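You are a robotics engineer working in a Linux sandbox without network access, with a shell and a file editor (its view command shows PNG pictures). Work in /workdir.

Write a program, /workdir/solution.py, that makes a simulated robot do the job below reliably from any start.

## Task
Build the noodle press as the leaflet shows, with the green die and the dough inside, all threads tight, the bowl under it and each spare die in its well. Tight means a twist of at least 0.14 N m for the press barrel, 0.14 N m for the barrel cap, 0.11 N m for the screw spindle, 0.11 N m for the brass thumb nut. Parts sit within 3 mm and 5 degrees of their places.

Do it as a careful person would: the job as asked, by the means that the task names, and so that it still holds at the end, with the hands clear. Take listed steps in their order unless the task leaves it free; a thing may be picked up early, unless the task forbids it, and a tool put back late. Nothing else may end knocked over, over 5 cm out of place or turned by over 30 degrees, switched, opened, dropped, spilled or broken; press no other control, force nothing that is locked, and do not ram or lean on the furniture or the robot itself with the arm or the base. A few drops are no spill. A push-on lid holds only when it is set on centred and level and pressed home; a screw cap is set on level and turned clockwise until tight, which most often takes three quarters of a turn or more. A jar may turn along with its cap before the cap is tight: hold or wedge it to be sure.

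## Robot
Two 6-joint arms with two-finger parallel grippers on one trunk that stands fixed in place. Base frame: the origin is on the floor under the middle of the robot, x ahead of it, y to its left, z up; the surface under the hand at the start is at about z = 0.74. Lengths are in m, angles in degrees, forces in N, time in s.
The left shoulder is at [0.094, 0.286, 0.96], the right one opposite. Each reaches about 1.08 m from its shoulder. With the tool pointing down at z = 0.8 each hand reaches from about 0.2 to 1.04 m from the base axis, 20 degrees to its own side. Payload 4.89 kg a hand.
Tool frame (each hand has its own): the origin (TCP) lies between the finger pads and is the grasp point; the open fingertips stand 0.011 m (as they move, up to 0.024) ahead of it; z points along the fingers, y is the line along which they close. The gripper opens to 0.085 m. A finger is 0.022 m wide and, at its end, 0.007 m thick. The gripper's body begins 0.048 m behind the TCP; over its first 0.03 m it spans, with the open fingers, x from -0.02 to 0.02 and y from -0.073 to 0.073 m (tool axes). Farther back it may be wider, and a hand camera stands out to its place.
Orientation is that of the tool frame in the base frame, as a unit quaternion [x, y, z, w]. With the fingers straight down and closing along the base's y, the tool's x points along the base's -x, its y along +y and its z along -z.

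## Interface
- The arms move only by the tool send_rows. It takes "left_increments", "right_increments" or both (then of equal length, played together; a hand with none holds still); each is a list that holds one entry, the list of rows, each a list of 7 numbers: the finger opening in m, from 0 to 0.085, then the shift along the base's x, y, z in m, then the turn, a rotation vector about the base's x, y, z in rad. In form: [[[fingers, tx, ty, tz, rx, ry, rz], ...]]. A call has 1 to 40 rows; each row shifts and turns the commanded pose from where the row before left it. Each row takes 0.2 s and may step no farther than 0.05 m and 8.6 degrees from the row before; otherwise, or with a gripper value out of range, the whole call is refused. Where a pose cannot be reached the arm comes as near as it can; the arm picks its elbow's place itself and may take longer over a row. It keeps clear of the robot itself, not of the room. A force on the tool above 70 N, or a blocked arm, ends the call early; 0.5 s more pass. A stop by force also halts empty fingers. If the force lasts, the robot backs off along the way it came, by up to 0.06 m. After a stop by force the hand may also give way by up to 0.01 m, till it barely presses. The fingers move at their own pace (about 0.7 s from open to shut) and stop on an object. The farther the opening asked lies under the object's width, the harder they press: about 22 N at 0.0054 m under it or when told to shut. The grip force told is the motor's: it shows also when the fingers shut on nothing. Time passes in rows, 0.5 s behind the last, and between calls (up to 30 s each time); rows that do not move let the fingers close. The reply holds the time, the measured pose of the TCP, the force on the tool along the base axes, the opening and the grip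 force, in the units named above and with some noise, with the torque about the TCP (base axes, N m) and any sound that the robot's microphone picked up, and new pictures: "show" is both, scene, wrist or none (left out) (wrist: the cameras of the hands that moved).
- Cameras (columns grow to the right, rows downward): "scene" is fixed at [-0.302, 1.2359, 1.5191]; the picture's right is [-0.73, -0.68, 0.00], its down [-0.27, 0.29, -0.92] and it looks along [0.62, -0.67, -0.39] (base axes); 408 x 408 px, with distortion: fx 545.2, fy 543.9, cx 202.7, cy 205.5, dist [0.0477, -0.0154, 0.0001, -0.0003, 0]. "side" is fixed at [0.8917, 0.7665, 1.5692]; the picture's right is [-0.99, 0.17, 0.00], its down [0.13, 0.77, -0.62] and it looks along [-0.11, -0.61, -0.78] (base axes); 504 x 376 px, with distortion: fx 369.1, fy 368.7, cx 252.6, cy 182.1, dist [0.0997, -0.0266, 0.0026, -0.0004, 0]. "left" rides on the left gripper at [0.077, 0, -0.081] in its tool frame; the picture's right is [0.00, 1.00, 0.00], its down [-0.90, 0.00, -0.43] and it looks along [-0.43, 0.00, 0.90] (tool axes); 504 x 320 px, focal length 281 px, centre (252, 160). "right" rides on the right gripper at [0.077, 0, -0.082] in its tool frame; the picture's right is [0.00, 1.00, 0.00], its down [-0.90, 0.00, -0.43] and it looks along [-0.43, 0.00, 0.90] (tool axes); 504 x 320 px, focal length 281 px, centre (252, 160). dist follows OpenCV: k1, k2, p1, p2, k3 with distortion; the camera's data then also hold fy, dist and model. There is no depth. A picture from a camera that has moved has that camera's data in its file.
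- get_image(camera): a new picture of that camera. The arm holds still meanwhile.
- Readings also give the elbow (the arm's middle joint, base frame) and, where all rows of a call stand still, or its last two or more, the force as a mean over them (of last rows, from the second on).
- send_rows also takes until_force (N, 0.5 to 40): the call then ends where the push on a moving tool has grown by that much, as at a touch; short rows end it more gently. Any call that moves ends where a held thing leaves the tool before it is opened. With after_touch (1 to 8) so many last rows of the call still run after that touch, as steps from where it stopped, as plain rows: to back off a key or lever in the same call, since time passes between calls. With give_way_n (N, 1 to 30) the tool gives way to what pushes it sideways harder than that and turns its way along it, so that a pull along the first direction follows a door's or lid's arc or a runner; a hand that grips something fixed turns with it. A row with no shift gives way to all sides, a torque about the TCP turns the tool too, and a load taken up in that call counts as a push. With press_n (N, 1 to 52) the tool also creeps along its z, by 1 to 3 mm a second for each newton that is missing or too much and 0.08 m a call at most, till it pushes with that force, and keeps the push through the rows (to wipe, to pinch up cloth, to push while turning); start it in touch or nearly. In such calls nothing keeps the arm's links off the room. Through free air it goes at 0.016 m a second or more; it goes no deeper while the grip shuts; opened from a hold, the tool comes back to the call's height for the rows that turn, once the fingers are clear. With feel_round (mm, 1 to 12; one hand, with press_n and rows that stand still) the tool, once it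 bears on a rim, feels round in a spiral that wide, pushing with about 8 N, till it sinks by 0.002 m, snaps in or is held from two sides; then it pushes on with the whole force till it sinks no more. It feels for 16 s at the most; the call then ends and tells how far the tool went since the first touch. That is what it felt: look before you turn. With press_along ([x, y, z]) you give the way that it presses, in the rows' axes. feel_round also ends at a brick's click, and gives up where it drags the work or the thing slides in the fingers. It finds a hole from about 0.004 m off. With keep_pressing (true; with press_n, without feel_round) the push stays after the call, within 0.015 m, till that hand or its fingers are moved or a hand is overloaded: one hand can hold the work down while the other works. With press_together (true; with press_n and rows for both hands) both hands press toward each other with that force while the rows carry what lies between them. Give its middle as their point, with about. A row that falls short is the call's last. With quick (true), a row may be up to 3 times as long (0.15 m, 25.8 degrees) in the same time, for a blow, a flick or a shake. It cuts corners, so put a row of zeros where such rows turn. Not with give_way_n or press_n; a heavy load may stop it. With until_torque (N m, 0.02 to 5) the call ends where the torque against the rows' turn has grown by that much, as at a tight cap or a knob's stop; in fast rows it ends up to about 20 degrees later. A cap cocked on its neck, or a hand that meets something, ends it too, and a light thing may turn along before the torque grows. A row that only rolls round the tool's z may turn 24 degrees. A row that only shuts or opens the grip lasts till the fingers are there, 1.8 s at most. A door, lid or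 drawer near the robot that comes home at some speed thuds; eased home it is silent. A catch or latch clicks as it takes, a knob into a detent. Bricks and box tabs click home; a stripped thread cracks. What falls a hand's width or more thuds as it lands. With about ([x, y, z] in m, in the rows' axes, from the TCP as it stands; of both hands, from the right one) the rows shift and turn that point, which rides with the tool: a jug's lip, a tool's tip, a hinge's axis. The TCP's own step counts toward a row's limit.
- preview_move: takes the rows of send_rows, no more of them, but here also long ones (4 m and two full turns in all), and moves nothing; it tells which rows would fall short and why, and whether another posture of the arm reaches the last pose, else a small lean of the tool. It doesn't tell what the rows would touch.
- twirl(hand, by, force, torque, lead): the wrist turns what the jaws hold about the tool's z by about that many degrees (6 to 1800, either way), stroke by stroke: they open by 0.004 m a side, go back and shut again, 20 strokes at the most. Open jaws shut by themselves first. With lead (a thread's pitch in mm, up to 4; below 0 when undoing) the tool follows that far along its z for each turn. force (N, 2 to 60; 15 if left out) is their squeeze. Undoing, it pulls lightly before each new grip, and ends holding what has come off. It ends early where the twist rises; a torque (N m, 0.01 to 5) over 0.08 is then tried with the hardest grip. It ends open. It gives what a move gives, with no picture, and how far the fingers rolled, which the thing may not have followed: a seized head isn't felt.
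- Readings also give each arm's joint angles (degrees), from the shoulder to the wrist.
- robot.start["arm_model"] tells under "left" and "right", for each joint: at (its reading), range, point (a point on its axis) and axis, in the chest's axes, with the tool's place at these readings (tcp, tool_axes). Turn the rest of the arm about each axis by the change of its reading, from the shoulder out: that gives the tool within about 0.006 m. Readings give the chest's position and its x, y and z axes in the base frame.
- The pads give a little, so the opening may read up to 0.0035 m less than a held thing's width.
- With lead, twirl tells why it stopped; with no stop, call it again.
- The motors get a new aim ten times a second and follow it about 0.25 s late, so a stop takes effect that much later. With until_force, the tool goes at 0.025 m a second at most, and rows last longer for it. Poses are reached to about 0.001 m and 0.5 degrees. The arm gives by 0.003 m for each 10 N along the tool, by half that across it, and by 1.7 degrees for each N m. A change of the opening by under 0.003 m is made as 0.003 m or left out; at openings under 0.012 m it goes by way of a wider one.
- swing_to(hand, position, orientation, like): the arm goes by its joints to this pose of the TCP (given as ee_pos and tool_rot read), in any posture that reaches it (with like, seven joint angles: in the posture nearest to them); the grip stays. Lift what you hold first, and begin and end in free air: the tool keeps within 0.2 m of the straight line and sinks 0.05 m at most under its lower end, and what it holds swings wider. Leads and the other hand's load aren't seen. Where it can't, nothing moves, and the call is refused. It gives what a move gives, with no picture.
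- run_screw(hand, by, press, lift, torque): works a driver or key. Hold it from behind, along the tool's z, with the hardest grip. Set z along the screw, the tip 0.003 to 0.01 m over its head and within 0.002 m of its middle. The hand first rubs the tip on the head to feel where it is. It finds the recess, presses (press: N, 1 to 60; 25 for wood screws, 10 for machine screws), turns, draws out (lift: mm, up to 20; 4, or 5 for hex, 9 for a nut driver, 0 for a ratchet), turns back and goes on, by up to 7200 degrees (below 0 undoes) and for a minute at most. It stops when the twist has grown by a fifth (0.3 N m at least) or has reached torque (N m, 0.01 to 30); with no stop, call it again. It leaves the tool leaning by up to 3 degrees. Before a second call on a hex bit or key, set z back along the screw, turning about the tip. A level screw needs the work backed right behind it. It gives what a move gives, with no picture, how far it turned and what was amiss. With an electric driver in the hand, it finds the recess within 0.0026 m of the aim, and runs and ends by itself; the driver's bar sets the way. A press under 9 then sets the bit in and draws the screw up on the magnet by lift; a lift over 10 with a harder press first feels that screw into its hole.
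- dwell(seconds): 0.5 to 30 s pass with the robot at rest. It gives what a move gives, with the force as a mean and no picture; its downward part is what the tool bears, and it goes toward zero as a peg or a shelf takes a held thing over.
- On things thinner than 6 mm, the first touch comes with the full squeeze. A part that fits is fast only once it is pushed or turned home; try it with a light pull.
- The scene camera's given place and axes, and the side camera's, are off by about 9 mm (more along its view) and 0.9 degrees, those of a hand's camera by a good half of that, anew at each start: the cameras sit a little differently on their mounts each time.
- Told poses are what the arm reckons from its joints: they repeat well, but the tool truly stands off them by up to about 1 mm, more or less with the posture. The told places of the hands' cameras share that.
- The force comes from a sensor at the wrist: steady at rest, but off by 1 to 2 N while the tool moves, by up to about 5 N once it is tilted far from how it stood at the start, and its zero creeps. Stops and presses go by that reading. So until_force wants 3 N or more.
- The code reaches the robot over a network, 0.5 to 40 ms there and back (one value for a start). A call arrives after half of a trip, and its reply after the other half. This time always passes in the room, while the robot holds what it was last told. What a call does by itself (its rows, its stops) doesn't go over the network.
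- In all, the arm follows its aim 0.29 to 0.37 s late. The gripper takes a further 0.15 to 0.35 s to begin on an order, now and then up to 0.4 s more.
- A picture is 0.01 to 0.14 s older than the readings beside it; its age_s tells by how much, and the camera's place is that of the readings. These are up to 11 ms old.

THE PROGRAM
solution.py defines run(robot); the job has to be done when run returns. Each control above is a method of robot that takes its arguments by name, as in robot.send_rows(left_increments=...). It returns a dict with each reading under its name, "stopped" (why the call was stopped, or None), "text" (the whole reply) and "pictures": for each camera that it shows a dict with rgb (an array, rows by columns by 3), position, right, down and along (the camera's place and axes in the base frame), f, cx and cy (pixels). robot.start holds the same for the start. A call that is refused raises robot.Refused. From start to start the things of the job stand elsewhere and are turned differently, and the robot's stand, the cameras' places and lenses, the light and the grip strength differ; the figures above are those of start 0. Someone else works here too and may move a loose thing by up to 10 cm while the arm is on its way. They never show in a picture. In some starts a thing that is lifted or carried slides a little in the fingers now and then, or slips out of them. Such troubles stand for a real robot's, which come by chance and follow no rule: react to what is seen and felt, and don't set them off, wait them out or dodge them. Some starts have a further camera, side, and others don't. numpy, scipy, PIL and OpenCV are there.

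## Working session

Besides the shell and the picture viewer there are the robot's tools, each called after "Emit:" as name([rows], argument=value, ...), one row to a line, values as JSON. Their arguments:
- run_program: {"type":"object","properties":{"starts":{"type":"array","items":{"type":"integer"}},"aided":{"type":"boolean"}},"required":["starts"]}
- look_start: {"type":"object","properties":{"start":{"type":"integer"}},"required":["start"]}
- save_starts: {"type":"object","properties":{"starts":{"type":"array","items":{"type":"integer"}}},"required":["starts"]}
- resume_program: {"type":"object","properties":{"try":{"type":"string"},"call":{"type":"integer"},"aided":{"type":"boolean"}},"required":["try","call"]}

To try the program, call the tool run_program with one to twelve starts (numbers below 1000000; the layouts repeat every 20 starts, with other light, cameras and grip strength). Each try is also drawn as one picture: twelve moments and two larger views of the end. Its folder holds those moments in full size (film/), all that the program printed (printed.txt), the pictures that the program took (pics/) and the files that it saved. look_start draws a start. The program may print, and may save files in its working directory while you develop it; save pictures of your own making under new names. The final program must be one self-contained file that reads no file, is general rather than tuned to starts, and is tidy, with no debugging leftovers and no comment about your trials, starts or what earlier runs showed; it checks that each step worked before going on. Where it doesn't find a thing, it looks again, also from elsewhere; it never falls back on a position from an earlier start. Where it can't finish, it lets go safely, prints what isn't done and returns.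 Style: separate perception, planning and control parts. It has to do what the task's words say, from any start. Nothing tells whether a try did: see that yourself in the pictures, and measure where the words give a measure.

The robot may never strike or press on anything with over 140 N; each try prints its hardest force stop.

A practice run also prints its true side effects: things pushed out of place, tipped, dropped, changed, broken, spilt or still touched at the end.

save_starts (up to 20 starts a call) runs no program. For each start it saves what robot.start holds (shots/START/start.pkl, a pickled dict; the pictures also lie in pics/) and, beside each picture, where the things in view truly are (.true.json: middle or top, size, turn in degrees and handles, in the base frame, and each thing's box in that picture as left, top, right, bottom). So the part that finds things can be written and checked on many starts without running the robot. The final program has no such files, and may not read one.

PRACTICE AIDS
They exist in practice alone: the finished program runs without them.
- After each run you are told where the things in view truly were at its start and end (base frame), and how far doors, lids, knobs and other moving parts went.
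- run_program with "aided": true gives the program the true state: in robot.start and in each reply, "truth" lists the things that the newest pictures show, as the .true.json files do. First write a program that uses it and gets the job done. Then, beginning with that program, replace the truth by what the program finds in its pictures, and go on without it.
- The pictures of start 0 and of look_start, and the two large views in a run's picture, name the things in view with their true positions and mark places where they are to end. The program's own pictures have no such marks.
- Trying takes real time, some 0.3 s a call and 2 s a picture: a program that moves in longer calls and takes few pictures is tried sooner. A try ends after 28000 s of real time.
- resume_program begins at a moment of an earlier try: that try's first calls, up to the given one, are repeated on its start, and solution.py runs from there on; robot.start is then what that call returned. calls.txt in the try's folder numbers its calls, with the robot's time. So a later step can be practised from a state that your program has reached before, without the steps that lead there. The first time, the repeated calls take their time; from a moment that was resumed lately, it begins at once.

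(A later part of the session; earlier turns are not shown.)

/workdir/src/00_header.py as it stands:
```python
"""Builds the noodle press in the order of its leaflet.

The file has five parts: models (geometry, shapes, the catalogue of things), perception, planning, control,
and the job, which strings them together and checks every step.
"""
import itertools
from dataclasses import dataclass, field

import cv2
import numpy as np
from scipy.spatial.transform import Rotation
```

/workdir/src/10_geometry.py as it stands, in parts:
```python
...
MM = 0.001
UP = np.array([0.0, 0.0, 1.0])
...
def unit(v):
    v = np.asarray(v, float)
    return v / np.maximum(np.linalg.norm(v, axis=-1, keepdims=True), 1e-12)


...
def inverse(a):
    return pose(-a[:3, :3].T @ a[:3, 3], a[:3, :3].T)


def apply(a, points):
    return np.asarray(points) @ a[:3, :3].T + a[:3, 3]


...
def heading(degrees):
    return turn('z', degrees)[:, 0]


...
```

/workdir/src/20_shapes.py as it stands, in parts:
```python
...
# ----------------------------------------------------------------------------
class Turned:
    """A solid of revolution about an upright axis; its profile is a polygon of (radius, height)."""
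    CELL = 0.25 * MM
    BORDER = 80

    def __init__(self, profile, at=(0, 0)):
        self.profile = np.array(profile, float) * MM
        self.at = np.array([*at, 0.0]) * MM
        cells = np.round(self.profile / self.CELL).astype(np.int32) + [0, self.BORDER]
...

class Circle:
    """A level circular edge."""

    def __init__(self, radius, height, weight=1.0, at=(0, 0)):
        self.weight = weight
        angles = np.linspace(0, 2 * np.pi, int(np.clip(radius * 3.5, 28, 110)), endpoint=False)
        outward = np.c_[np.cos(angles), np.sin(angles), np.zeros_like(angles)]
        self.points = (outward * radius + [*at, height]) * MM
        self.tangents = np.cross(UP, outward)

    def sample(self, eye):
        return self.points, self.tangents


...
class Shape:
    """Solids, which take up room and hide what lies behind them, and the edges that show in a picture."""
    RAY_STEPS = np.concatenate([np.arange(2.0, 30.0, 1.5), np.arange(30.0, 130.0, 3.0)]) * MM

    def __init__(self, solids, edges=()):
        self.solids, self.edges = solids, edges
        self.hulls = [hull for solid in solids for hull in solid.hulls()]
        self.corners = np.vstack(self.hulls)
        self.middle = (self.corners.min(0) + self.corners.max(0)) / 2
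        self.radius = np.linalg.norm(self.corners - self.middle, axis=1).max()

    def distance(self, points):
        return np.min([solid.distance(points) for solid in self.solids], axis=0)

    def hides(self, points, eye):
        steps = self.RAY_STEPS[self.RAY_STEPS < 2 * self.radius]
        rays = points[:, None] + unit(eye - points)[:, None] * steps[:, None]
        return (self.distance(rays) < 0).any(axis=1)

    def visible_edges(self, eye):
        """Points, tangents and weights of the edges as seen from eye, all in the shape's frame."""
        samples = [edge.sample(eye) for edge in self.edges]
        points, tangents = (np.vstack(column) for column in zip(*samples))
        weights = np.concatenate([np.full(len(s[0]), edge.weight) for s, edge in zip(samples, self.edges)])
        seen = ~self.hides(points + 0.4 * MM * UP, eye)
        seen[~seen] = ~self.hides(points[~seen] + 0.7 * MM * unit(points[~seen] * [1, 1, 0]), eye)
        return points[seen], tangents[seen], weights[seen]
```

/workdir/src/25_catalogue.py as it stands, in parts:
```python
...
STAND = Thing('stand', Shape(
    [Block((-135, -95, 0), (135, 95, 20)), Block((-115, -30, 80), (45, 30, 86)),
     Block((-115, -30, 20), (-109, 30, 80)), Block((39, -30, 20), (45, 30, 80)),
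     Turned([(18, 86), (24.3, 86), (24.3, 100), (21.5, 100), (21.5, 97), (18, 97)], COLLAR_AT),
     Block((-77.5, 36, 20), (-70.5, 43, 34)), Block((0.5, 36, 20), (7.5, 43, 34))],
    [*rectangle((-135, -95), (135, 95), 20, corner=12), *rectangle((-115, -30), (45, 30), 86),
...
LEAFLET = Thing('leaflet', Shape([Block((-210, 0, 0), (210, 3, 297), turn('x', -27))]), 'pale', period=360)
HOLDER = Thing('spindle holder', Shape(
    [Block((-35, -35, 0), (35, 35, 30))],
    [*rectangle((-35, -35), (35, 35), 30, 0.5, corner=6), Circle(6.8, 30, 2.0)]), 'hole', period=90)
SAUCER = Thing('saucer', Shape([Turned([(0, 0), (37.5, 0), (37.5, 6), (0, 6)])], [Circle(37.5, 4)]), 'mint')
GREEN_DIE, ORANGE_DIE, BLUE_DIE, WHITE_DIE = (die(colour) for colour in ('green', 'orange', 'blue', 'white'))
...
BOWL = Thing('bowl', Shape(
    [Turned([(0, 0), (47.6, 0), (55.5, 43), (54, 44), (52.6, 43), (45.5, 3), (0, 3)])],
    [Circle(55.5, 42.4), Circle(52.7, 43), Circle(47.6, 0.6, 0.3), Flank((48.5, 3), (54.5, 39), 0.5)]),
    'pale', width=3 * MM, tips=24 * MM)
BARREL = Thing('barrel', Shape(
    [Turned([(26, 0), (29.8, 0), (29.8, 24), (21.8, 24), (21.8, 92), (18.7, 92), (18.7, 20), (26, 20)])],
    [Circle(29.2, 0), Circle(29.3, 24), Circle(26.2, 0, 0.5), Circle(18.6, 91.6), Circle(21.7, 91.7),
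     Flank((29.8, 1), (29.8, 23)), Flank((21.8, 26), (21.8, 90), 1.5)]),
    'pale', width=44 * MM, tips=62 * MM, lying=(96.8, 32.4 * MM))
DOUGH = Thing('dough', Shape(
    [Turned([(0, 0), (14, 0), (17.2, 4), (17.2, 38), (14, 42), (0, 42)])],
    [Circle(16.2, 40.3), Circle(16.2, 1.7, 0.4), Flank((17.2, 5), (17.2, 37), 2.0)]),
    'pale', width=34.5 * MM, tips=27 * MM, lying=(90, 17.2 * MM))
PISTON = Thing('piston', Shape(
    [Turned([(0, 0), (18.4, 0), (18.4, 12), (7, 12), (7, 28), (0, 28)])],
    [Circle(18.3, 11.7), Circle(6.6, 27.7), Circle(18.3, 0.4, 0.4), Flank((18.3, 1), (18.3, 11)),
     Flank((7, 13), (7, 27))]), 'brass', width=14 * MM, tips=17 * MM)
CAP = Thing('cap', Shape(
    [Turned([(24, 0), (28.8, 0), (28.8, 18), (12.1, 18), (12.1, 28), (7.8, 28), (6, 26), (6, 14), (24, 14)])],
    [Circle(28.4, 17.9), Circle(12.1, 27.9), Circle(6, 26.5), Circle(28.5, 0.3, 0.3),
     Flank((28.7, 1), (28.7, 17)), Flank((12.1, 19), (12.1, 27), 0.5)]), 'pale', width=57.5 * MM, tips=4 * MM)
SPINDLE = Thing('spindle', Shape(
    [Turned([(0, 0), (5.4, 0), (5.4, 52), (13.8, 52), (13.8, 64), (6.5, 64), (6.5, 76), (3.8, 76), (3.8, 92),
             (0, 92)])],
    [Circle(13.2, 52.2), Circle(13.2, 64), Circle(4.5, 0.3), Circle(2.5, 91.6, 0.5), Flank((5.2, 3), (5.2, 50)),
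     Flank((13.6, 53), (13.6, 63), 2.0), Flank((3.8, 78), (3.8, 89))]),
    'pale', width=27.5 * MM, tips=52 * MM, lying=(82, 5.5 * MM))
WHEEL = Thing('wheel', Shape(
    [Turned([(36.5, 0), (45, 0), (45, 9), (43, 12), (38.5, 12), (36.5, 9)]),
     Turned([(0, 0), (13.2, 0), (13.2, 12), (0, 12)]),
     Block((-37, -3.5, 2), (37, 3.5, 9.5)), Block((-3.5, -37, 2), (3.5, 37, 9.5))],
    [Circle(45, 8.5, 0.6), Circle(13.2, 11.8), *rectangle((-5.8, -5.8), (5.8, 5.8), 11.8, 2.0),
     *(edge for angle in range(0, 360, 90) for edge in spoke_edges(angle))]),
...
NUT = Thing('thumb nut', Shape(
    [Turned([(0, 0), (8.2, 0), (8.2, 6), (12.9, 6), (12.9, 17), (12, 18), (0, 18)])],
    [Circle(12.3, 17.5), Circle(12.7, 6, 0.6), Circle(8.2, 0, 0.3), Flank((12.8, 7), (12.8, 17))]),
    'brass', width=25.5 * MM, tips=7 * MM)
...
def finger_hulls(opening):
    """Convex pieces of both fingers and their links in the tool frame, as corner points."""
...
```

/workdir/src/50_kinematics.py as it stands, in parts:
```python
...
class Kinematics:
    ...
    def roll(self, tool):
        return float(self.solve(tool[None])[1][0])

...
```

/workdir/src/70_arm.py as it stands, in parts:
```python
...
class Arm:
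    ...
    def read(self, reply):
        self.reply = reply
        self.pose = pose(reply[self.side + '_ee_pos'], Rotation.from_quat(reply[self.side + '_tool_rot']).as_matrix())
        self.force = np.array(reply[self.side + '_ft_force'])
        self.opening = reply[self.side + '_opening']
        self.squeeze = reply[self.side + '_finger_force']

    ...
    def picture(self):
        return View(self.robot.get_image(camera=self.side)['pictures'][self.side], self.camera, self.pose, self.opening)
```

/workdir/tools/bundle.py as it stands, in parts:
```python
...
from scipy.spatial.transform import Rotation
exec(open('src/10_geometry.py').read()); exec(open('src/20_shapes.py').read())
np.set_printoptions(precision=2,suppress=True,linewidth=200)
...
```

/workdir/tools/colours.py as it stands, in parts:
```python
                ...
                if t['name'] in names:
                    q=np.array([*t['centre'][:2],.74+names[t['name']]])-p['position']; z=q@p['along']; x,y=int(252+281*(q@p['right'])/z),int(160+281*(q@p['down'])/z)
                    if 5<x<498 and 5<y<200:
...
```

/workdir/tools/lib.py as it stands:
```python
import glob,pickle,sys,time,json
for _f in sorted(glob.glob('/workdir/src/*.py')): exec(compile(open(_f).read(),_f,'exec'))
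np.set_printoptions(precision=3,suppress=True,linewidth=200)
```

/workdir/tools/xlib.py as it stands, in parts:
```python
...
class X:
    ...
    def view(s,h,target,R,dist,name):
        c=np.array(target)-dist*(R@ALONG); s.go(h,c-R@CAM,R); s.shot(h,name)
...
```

View /workdir/view/a.png

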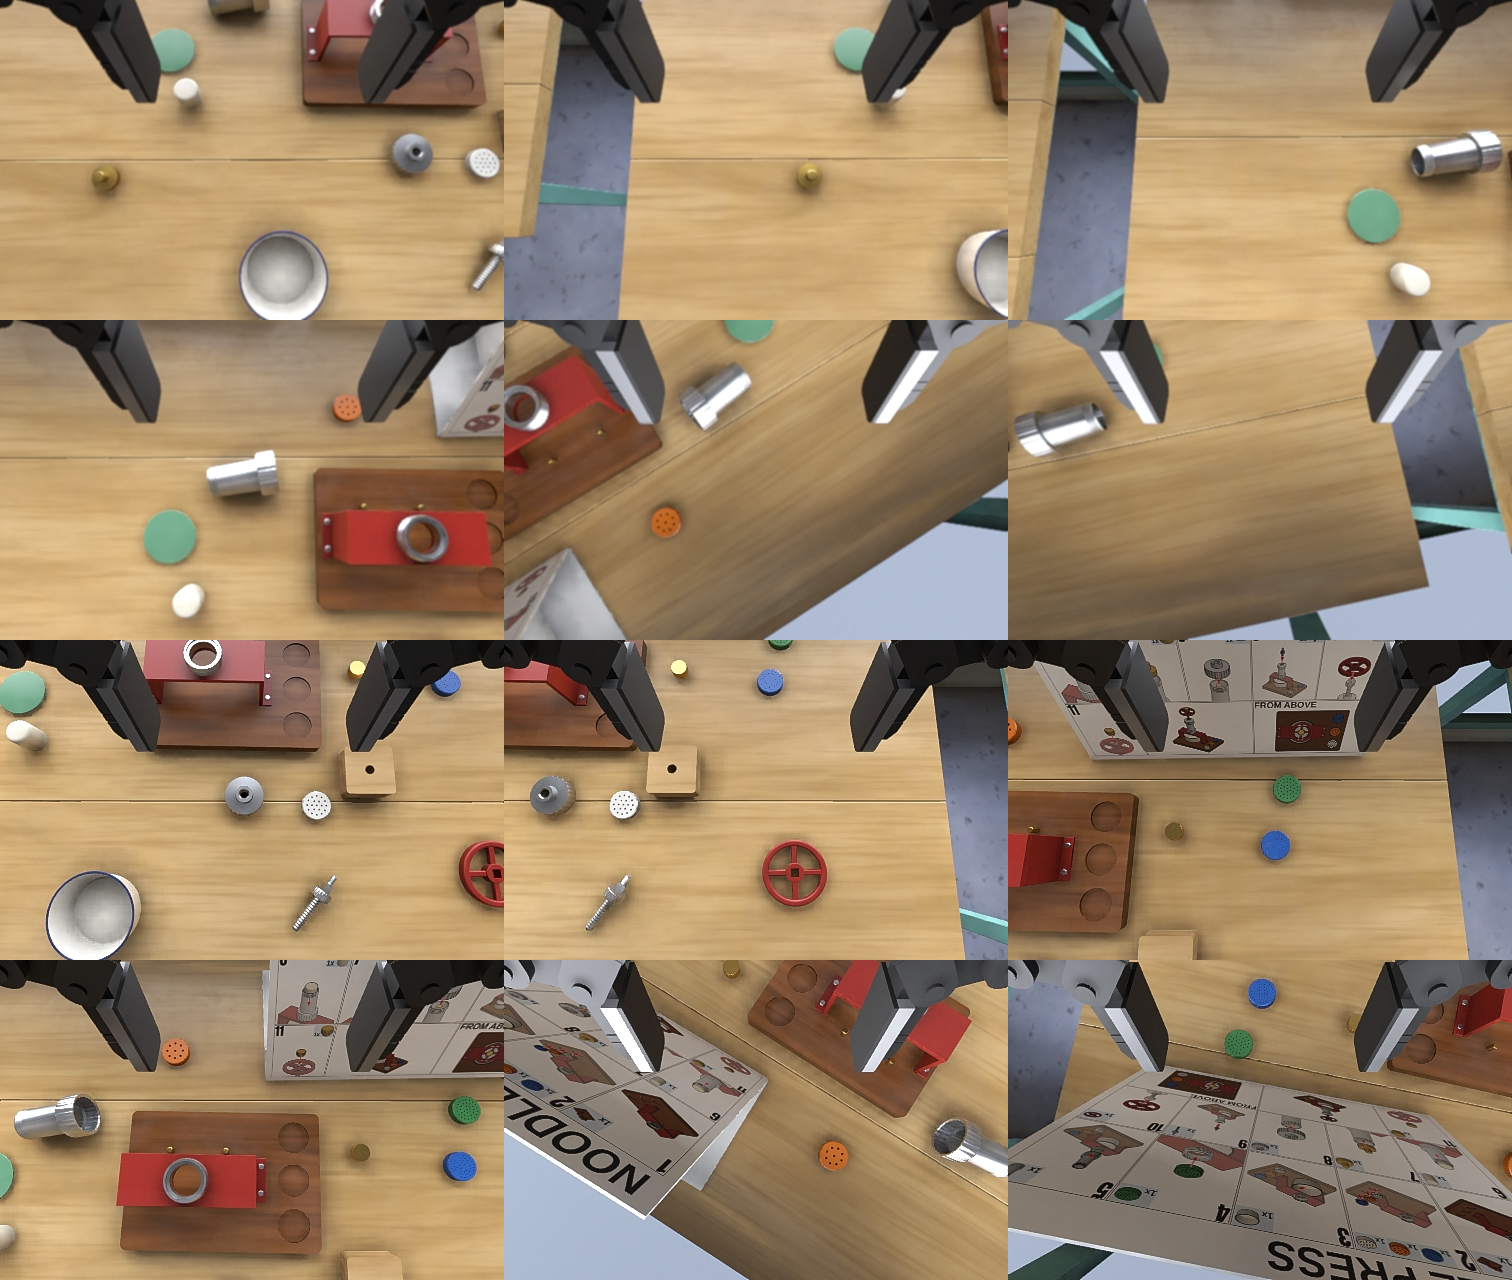

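View /workdir/view/b.png

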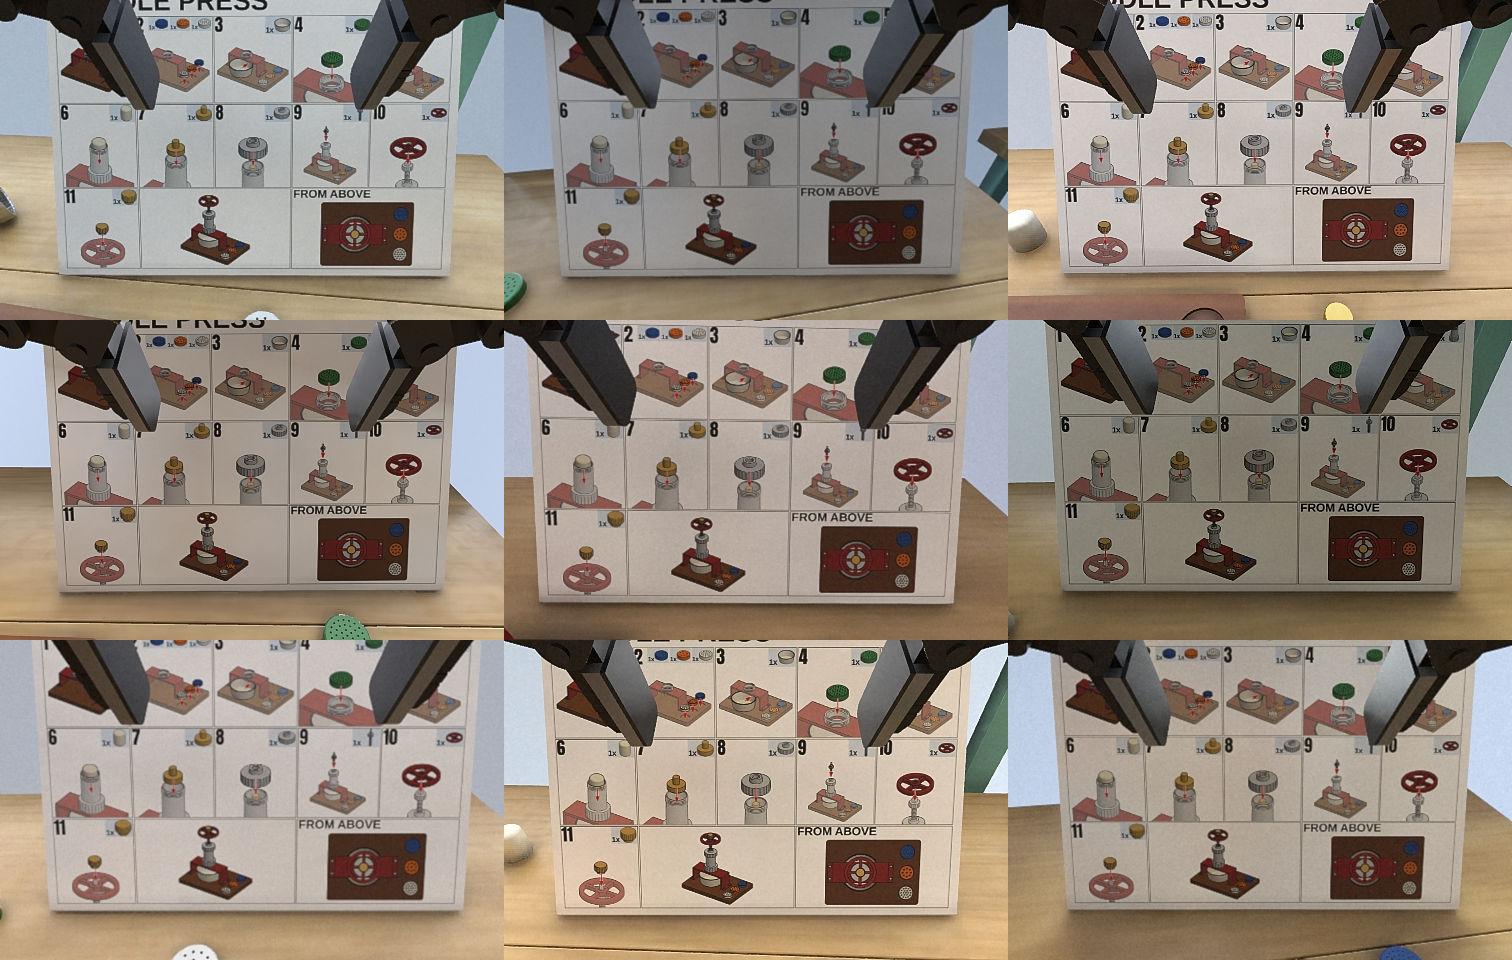

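```bash
cd /workdir
python3 - <<'EOF'
import re
s=open('src/20_shapes.py').read()
a=s.index('class Turned:'); b=s.index('class Circle:')
s=s[:a]+'''def ray_span(starts, end, low, high):
    """The fractions of the way from each start to end at which a ray enters and leaves a box."""
    way = np.where(np.abs(end - starts) < 1e-9, 1e-9, end - starts)
    near, far = (low - starts) / way, (high - starts) / way
    enter = np.maximum(np.minimum(near, far).max(axis=1), 1.5 * MM / np.linalg.norm(way, axis=1))
    return enter, np.minimum(np.maximum(near, far).min(axis=1), 1.0)


class Turned:
    """A solid of revolution about an upright axis; its profile is a polygon of (radius, height)."""
    CELL = 0.25 * MM
    BORDER = 80

    def __init__(self, profile, at=(0, 0)):
        self.profile = np.array(profile, float) * MM
        self.at = np.array([*at, 0.0]) * MM
        radius, top = self.profile.max(axis=0)
        self.low = self.at + [-radius, -radius, self.profile[:, 1].min()]
        self.high = self.at + [radius, radius, top]
        cells = np.round(self.profile / self.CELL).astype(np.int32) + [0, self.BORDER]
        section = np.zeros(cells.max(0)[::-1] + self.BORDER, np.uint8)
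        cv2.fillPoly(section, [cells], 1)
        outside, inside = (cv2.distanceTransform(mask, cv2.DIST_L2, 5) for mask in (1 - section, section))
        self.field = (outside - inside) * self.CELL

    def distance(self, points):
        points = points - self.at
        column = np.hypot(points[..., 0], points[..., 1]) / self.CELL
        row = points[..., 2] / self.CELL + self.BORDER
        near_column = np.minimum(np.round(column), self.field.shape[1] - 1).astype(int)
        near_row = np.clip(np.round(row), 0, self.field.shape[0] - 1).astype(int)
        beyond = np.maximum(np.hypot(column - near_column, row - near_row) - 1, 0)
        return self.field[near_row, near_column] + beyond * self.CELL

    def hides(self, points, eye):
        enter, leave = ray_span(points, eye, self.low, self.high)
        hidden = enter < leave
        if hidden.any():
            fractions = np.linspace(enter[hidden], leave[hidden], 40)[..., None]
            hidden[hidden] = (self.distance(points[hidden] + fractions * (eye - points[hidden])) < 0).any(axis=0)
        return hidden

    def hulls(self):
        """Point sets whose convex hulls together cover the solid's outline."""
        circle = np.array([heading(a) for a in range(0, 360, 15)])
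        rings = [self.at + radius * circle + height * UP for radius, height in self.profile]
        pairs = zip(rings, rings[1:], self.profile[:, 1], self.profile[1:, 1])
        return [np.vstack([lower, upper]) for lower, upper, z0, z1 in pairs if z1 > z0]


class Block:
    """A box between two corners, in a frame that may be turned."""

    def __init__(self, low, high, rotation=None):
        self.low, self.high = np.array(low, float) * MM, np.array(high, float) * MM
        self.rotation = np.eye(3) if rotation is None else rotation

    def distance(self, points):
        beyond = np.abs(points @ self.rotation - (self.low + self.high) / 2) - (self.high - self.low) / 2
        return np.linalg.norm(np.maximum(beyond, 0), axis=-1) + np.minimum(beyond.max(axis=-1), 0)

    def hides(self, points, eye):
        enter, leave = ray_span(points @ self.rotation, eye @ self.rotation, self.low, self.high)
        return enter < leave

    def hulls(self):
        return [np.array(list(itertools.product(*zip(self.low, self.high)))) @ self.rotation.T]


'''+s[b:]
s=s.replace('''    RAY_STEPS = np.concatenate([np.arange(2.0, 30.0, 1.5), np.arange(30.0, 130.0, 3.0)]) * MM
''','')
a=s.index('    def hides(self, points, eye):\n        steps'); b=s.index('    def visible_edges')
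s=s[:a]+'''    def hides(self, points, eye):
        return np.any([solid.hides(points, eye) for solid in self.solids], axis=0)

'''+s[b:]
open('src/20_shapes.py','w').write(s)
EOF
cat > src/30_view.py <<'EOF'
# ----------------------------------------------------------------------------
# Perception: pictures of the hands' cameras
# ----------------------------------------------------------------------------
# Hues are (log red/green, log green/blue), counted from the hue of the table top.
HUES = {'wood': [(0.0, 0.0), (0.03, 0.08), (-0.03, -0.08), (0.07, 0.02)],
        'pale': [(-0.17, -0.32), (-0.11, -0.22), (-0.22, -0.45)],
        'brass': [(0.02, 0.28), (0.08, 0.5), (0.17, 0.7), (-0.08, 0.3)],
        'orange': [(0.35, 0.2), (0.45, 0.45), (0.6, 0.7)],
        'brown': [(0.2, -0.1), (0.25, 0.1), (0.14, -0.2)],
        'red': [(0.5, -0.25), (0.75, -0.25), (1.0, -0.2)],
        'green': [(-0.75, 0.1), (-0.5, 0.05)],
        'mint': [(-0.55, -0.15), (-0.42, -0.2)],
        'blue': [(-0.75, -0.92), (-0.5, -0.8)]}


def paint(mask, polygon):
    hull = cv2.convexHull(np.round(np.clip(polygon, -3000, 3000) * 4).astype(np.int32))
    cv2.fillConvexPoly(mask, hull, 1, shift=2)


def grown(mask, pixels):
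    return cv2.dilate(mask, cv2.getStructuringElement(cv2.MORPH_ELLIPSE, (2 * pixels + 1,) * 2))


class Camera:
    """A hand's camera: how it really sits on its mount, and the hue in which it shows the table."""

    def __init__(self):
        self.mount = np.eye(4)
        self.calibrated = False
        self.wood = np.zeros(2)

    def learn_wood(self, views):
        hues = np.vstack([view.hues[::4, ::4][view.image[::4, ::4, 1] > 60] for view in views])
        self.wood = np.median(hues[(hues[:, 0] > 0.04) & (hues[:, 0] < 0.4) & (hues[:, 1] > 0.18)], axis=0)


class View:
    """One picture, with the place of the camera that took it."""
    DIRECTIONS = 8

    def __init__(self, picture, camera, tool, opening):
        axes = np.column_stack([picture['right'], picture['down'], picture['along']])
        self.told = pose(picture['position'], Rotation.from_matrix(axes).as_matrix())
        self.focal, self.centre = picture['f'], np.array([picture['cx'], picture['cy']]) - 0.5
        self.image = cv2.GaussianBlur(picture['rgb'].astype(np.float32), (0, 0), 0.6)
        self.size = np.array(self.image.shape[1::-1])
        self.camera, self.tool, self.opening = camera, tool, opening
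        self.finger_masks = {}

    @property
    def pose(self):
        return self.told @ self.camera.mount

    @property
    def eye(self):
        return self.pose[:3, 3]

    def pixels(self, local):
        return local[..., :2] / np.maximum(local[..., 2:], 0.01) * self.focal + self.centre

    def project(self, points):
        return self.pixels(apply(inverse(self.pose), points))

    def normals(self, points, tangents):
        along = unit(self.project(points + 0.1 * MM * tangents) - self.project(points))
        return along[:, ::-1] * [-1, 1]

    def silhouette(self, hulls, place):
        mask = np.zeros(self.image.shape[:2], np.uint8)
        for hull in hulls:
            local = apply(inverse(self.pose) @ place, hull)
            if (local[:, 2] > 0.01).sum() > 2:
                paint(mask, self.pixels(local))
        return mask

    @property
    def free(self):
        """The pixels that neither the fingers nor the picture's border spoil."""
        margin = 3 if self.camera.calibrated else 16
        if margin not in self.finger_masks:
            mask = 1 - grown(self.silhouette(finger_hulls(self.opening), self.tool), margin)
            mask[:2], mask[-2:], mask[:, :2], mask[:, -2:] = 0, 0, 0, 0
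            self.finger_masks[margin] = mask
        return self.finger_masks[margin]

    def cells(self, pixels):
        column, row = np.moveaxis(np.clip(np.round(pixels), 0, self.size - 1).astype(int), -1, 0)
        return row, column

    def shows(self, points):
        return self.free[self.cells(self.project(points))] > 0

    @cached_property
    def hues(self):
        logs = np.log(self.image + 6)
        return logs[..., :2] - logs[..., 1:]

    @cached_property
    def shares(self):
        """For each colour, how well every pixel fits it, from 0 to 255."""
        hues = self.hues - self.camera.wood.astype(np.float32)
        misfits = np.array([np.min([np.hypot(hues[..., 0] - u, 0.8 * (hues[..., 1] - v)) for u, v in samples], axis=0)
                            for samples in HUES.values()])
        odds = np.exp((misfits.min(axis=0) - misfits) / 0.025)
        shares = dict(zip(HUES, (255 * odds / odds.sum(axis=0)).astype(np.uint8)))
        brightness = self.image.sum(axis=2)
        darkness = 1 - brightness / (cv2.medianBlur((brightness / 3).astype(np.uint8), 31) * 3.0 + 1)
        shares['dark'] = (255 * np.clip((darkness - 0.35) / 0.2, 0, 1)).astype(np.uint8)
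        return shares

    def share(self, colours):
        return sum(self.shares[colour] for colour in colours).astype(np.float32) / 255

    @cached_property
    def edge_maps(self):
        """For each direction of an edge's normal, how clearly such an edge passes by every pixel."""
        dx, dy = (cv2.Sobel(self.image, cv2.CV_32F, *order, ksize=3) / 8 for order in ((1, 0), (0, 1)))
        angles = np.arange(self.DIRECTIONS) * np.pi / self.DIRECTIONS
        slopes = np.array([np.linalg.norm(dx * np.float32(np.cos(a)) + dy * np.float32(np.sin(a)), axis=2)
                           for a in angles])
        across = np.maximum(slopes - 1.2 * np.roll(slopes, self.DIRECTIONS // 2, axis=0), 0)
        return np.array([cv2.GaussianBlur(255 * layer / (layer + 8), (0, 0), 0.8) * self.free
                         for layer in across]).astype(np.uint8)


EOF
cat > tools/data.py <<'EOF'
exec(open('/workdir/tools/lib.py').read())
NAMES={'noodle press stand':STAND,'enamel bowl':BOWL,'green noodle die':GREEN_DIE,'white noodle die':WHITE_DIE,'orange noodle die':ORANGE_DIE,'blue noodle die':BLUE_DIE,'rice dough':DOUGH,'brass piston':PISTON,'red hand wheel':WHEEL,'press barrel':BARREL,'barrel cap':CAP,'screw spindle':SPINDLE,'brass thumb nut':NUT,'green saucer':SAUCER,'spindle holder':HOLDER,'leaflet':LEAFLET}
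def load(f):
    out,truth,model=pickle.load(open(f,'rb')); cams={s:Camera() for s in('left','right')}
    V={(t,s):[View(o[2],cams[s],o[3],o[4]) for o in out if o[0]==t and o[1]==s] for t in('survey','calib','leaflet') for s in cams}
    for s in cams: cams[s].learn_wood(V['survey',s])
    T={NAMES[t['name']]:t for t in truth}
    for o in out:
        if len(o)>5:
            for t in o[5]: T.setdefault(NAMES[t['name']],t)
    return V,cams,T
def grid(ims,cols,out):
    while len(ims)%cols: ims.append(np.zeros_like(ims[0]))
    cv2.imwrite(out,np.vstack([np.hstack(ims[i:i+cols]) for i in range(0,len(ims),cols)]))
FILES=sorted(glob.glob('/workdir/runs/016*/data.pkl'))
EOF
sed -i 's/^from dataclasses import dataclass, field/from dataclasses import dataclass\nfrom functools import cached_property/' src/00_header.py
cat > tools/classes.py <<'EOF'
exec(open('/workdir/tools/data.py').read())
COL=dict(wood=(60,60,60),pale=(255,255,255),brass=(0,220,220),orange=(0,120,255),brown=(30,70,130),red=(0,0,255),green=(0,160,0),mint=(160,255,160),blue=(255,60,0),dark=(255,0,255))
ims=[]
for f,s,i in[(0,'right',2),(1,'right',3),(1,'left',0),(4,'right',2),(5,'left',3),(5,'right',4),(7,'right',2),(8,'left',4),(9,'right',3)]:
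    V,cams,T=load(FILES[f]); v=V['survey',s][i]
    im=sum(v.shares[k][...,None]/255*np.array(c) for k,c in COL.items() if k!='dark'); im[v.shares['dark']>128]=COL['dark']; im=im*(0.4+.6*v.free[...,None])
    ims.append(np.vstack([v.image[::-1,::-1,::-1],im[::-1,::-1]]).clip(0,255).astype(np.uint8))
grid([cv2.resize(i,None,fx=.75,fy=.75,interpolation=cv2.INTER_AREA) for i in ims],5,'view/a.png')
EOF
time python3 tools/classes.py
```

```text
real	0m4.155s
user	0m2.863s
sys	0m0.305s
```

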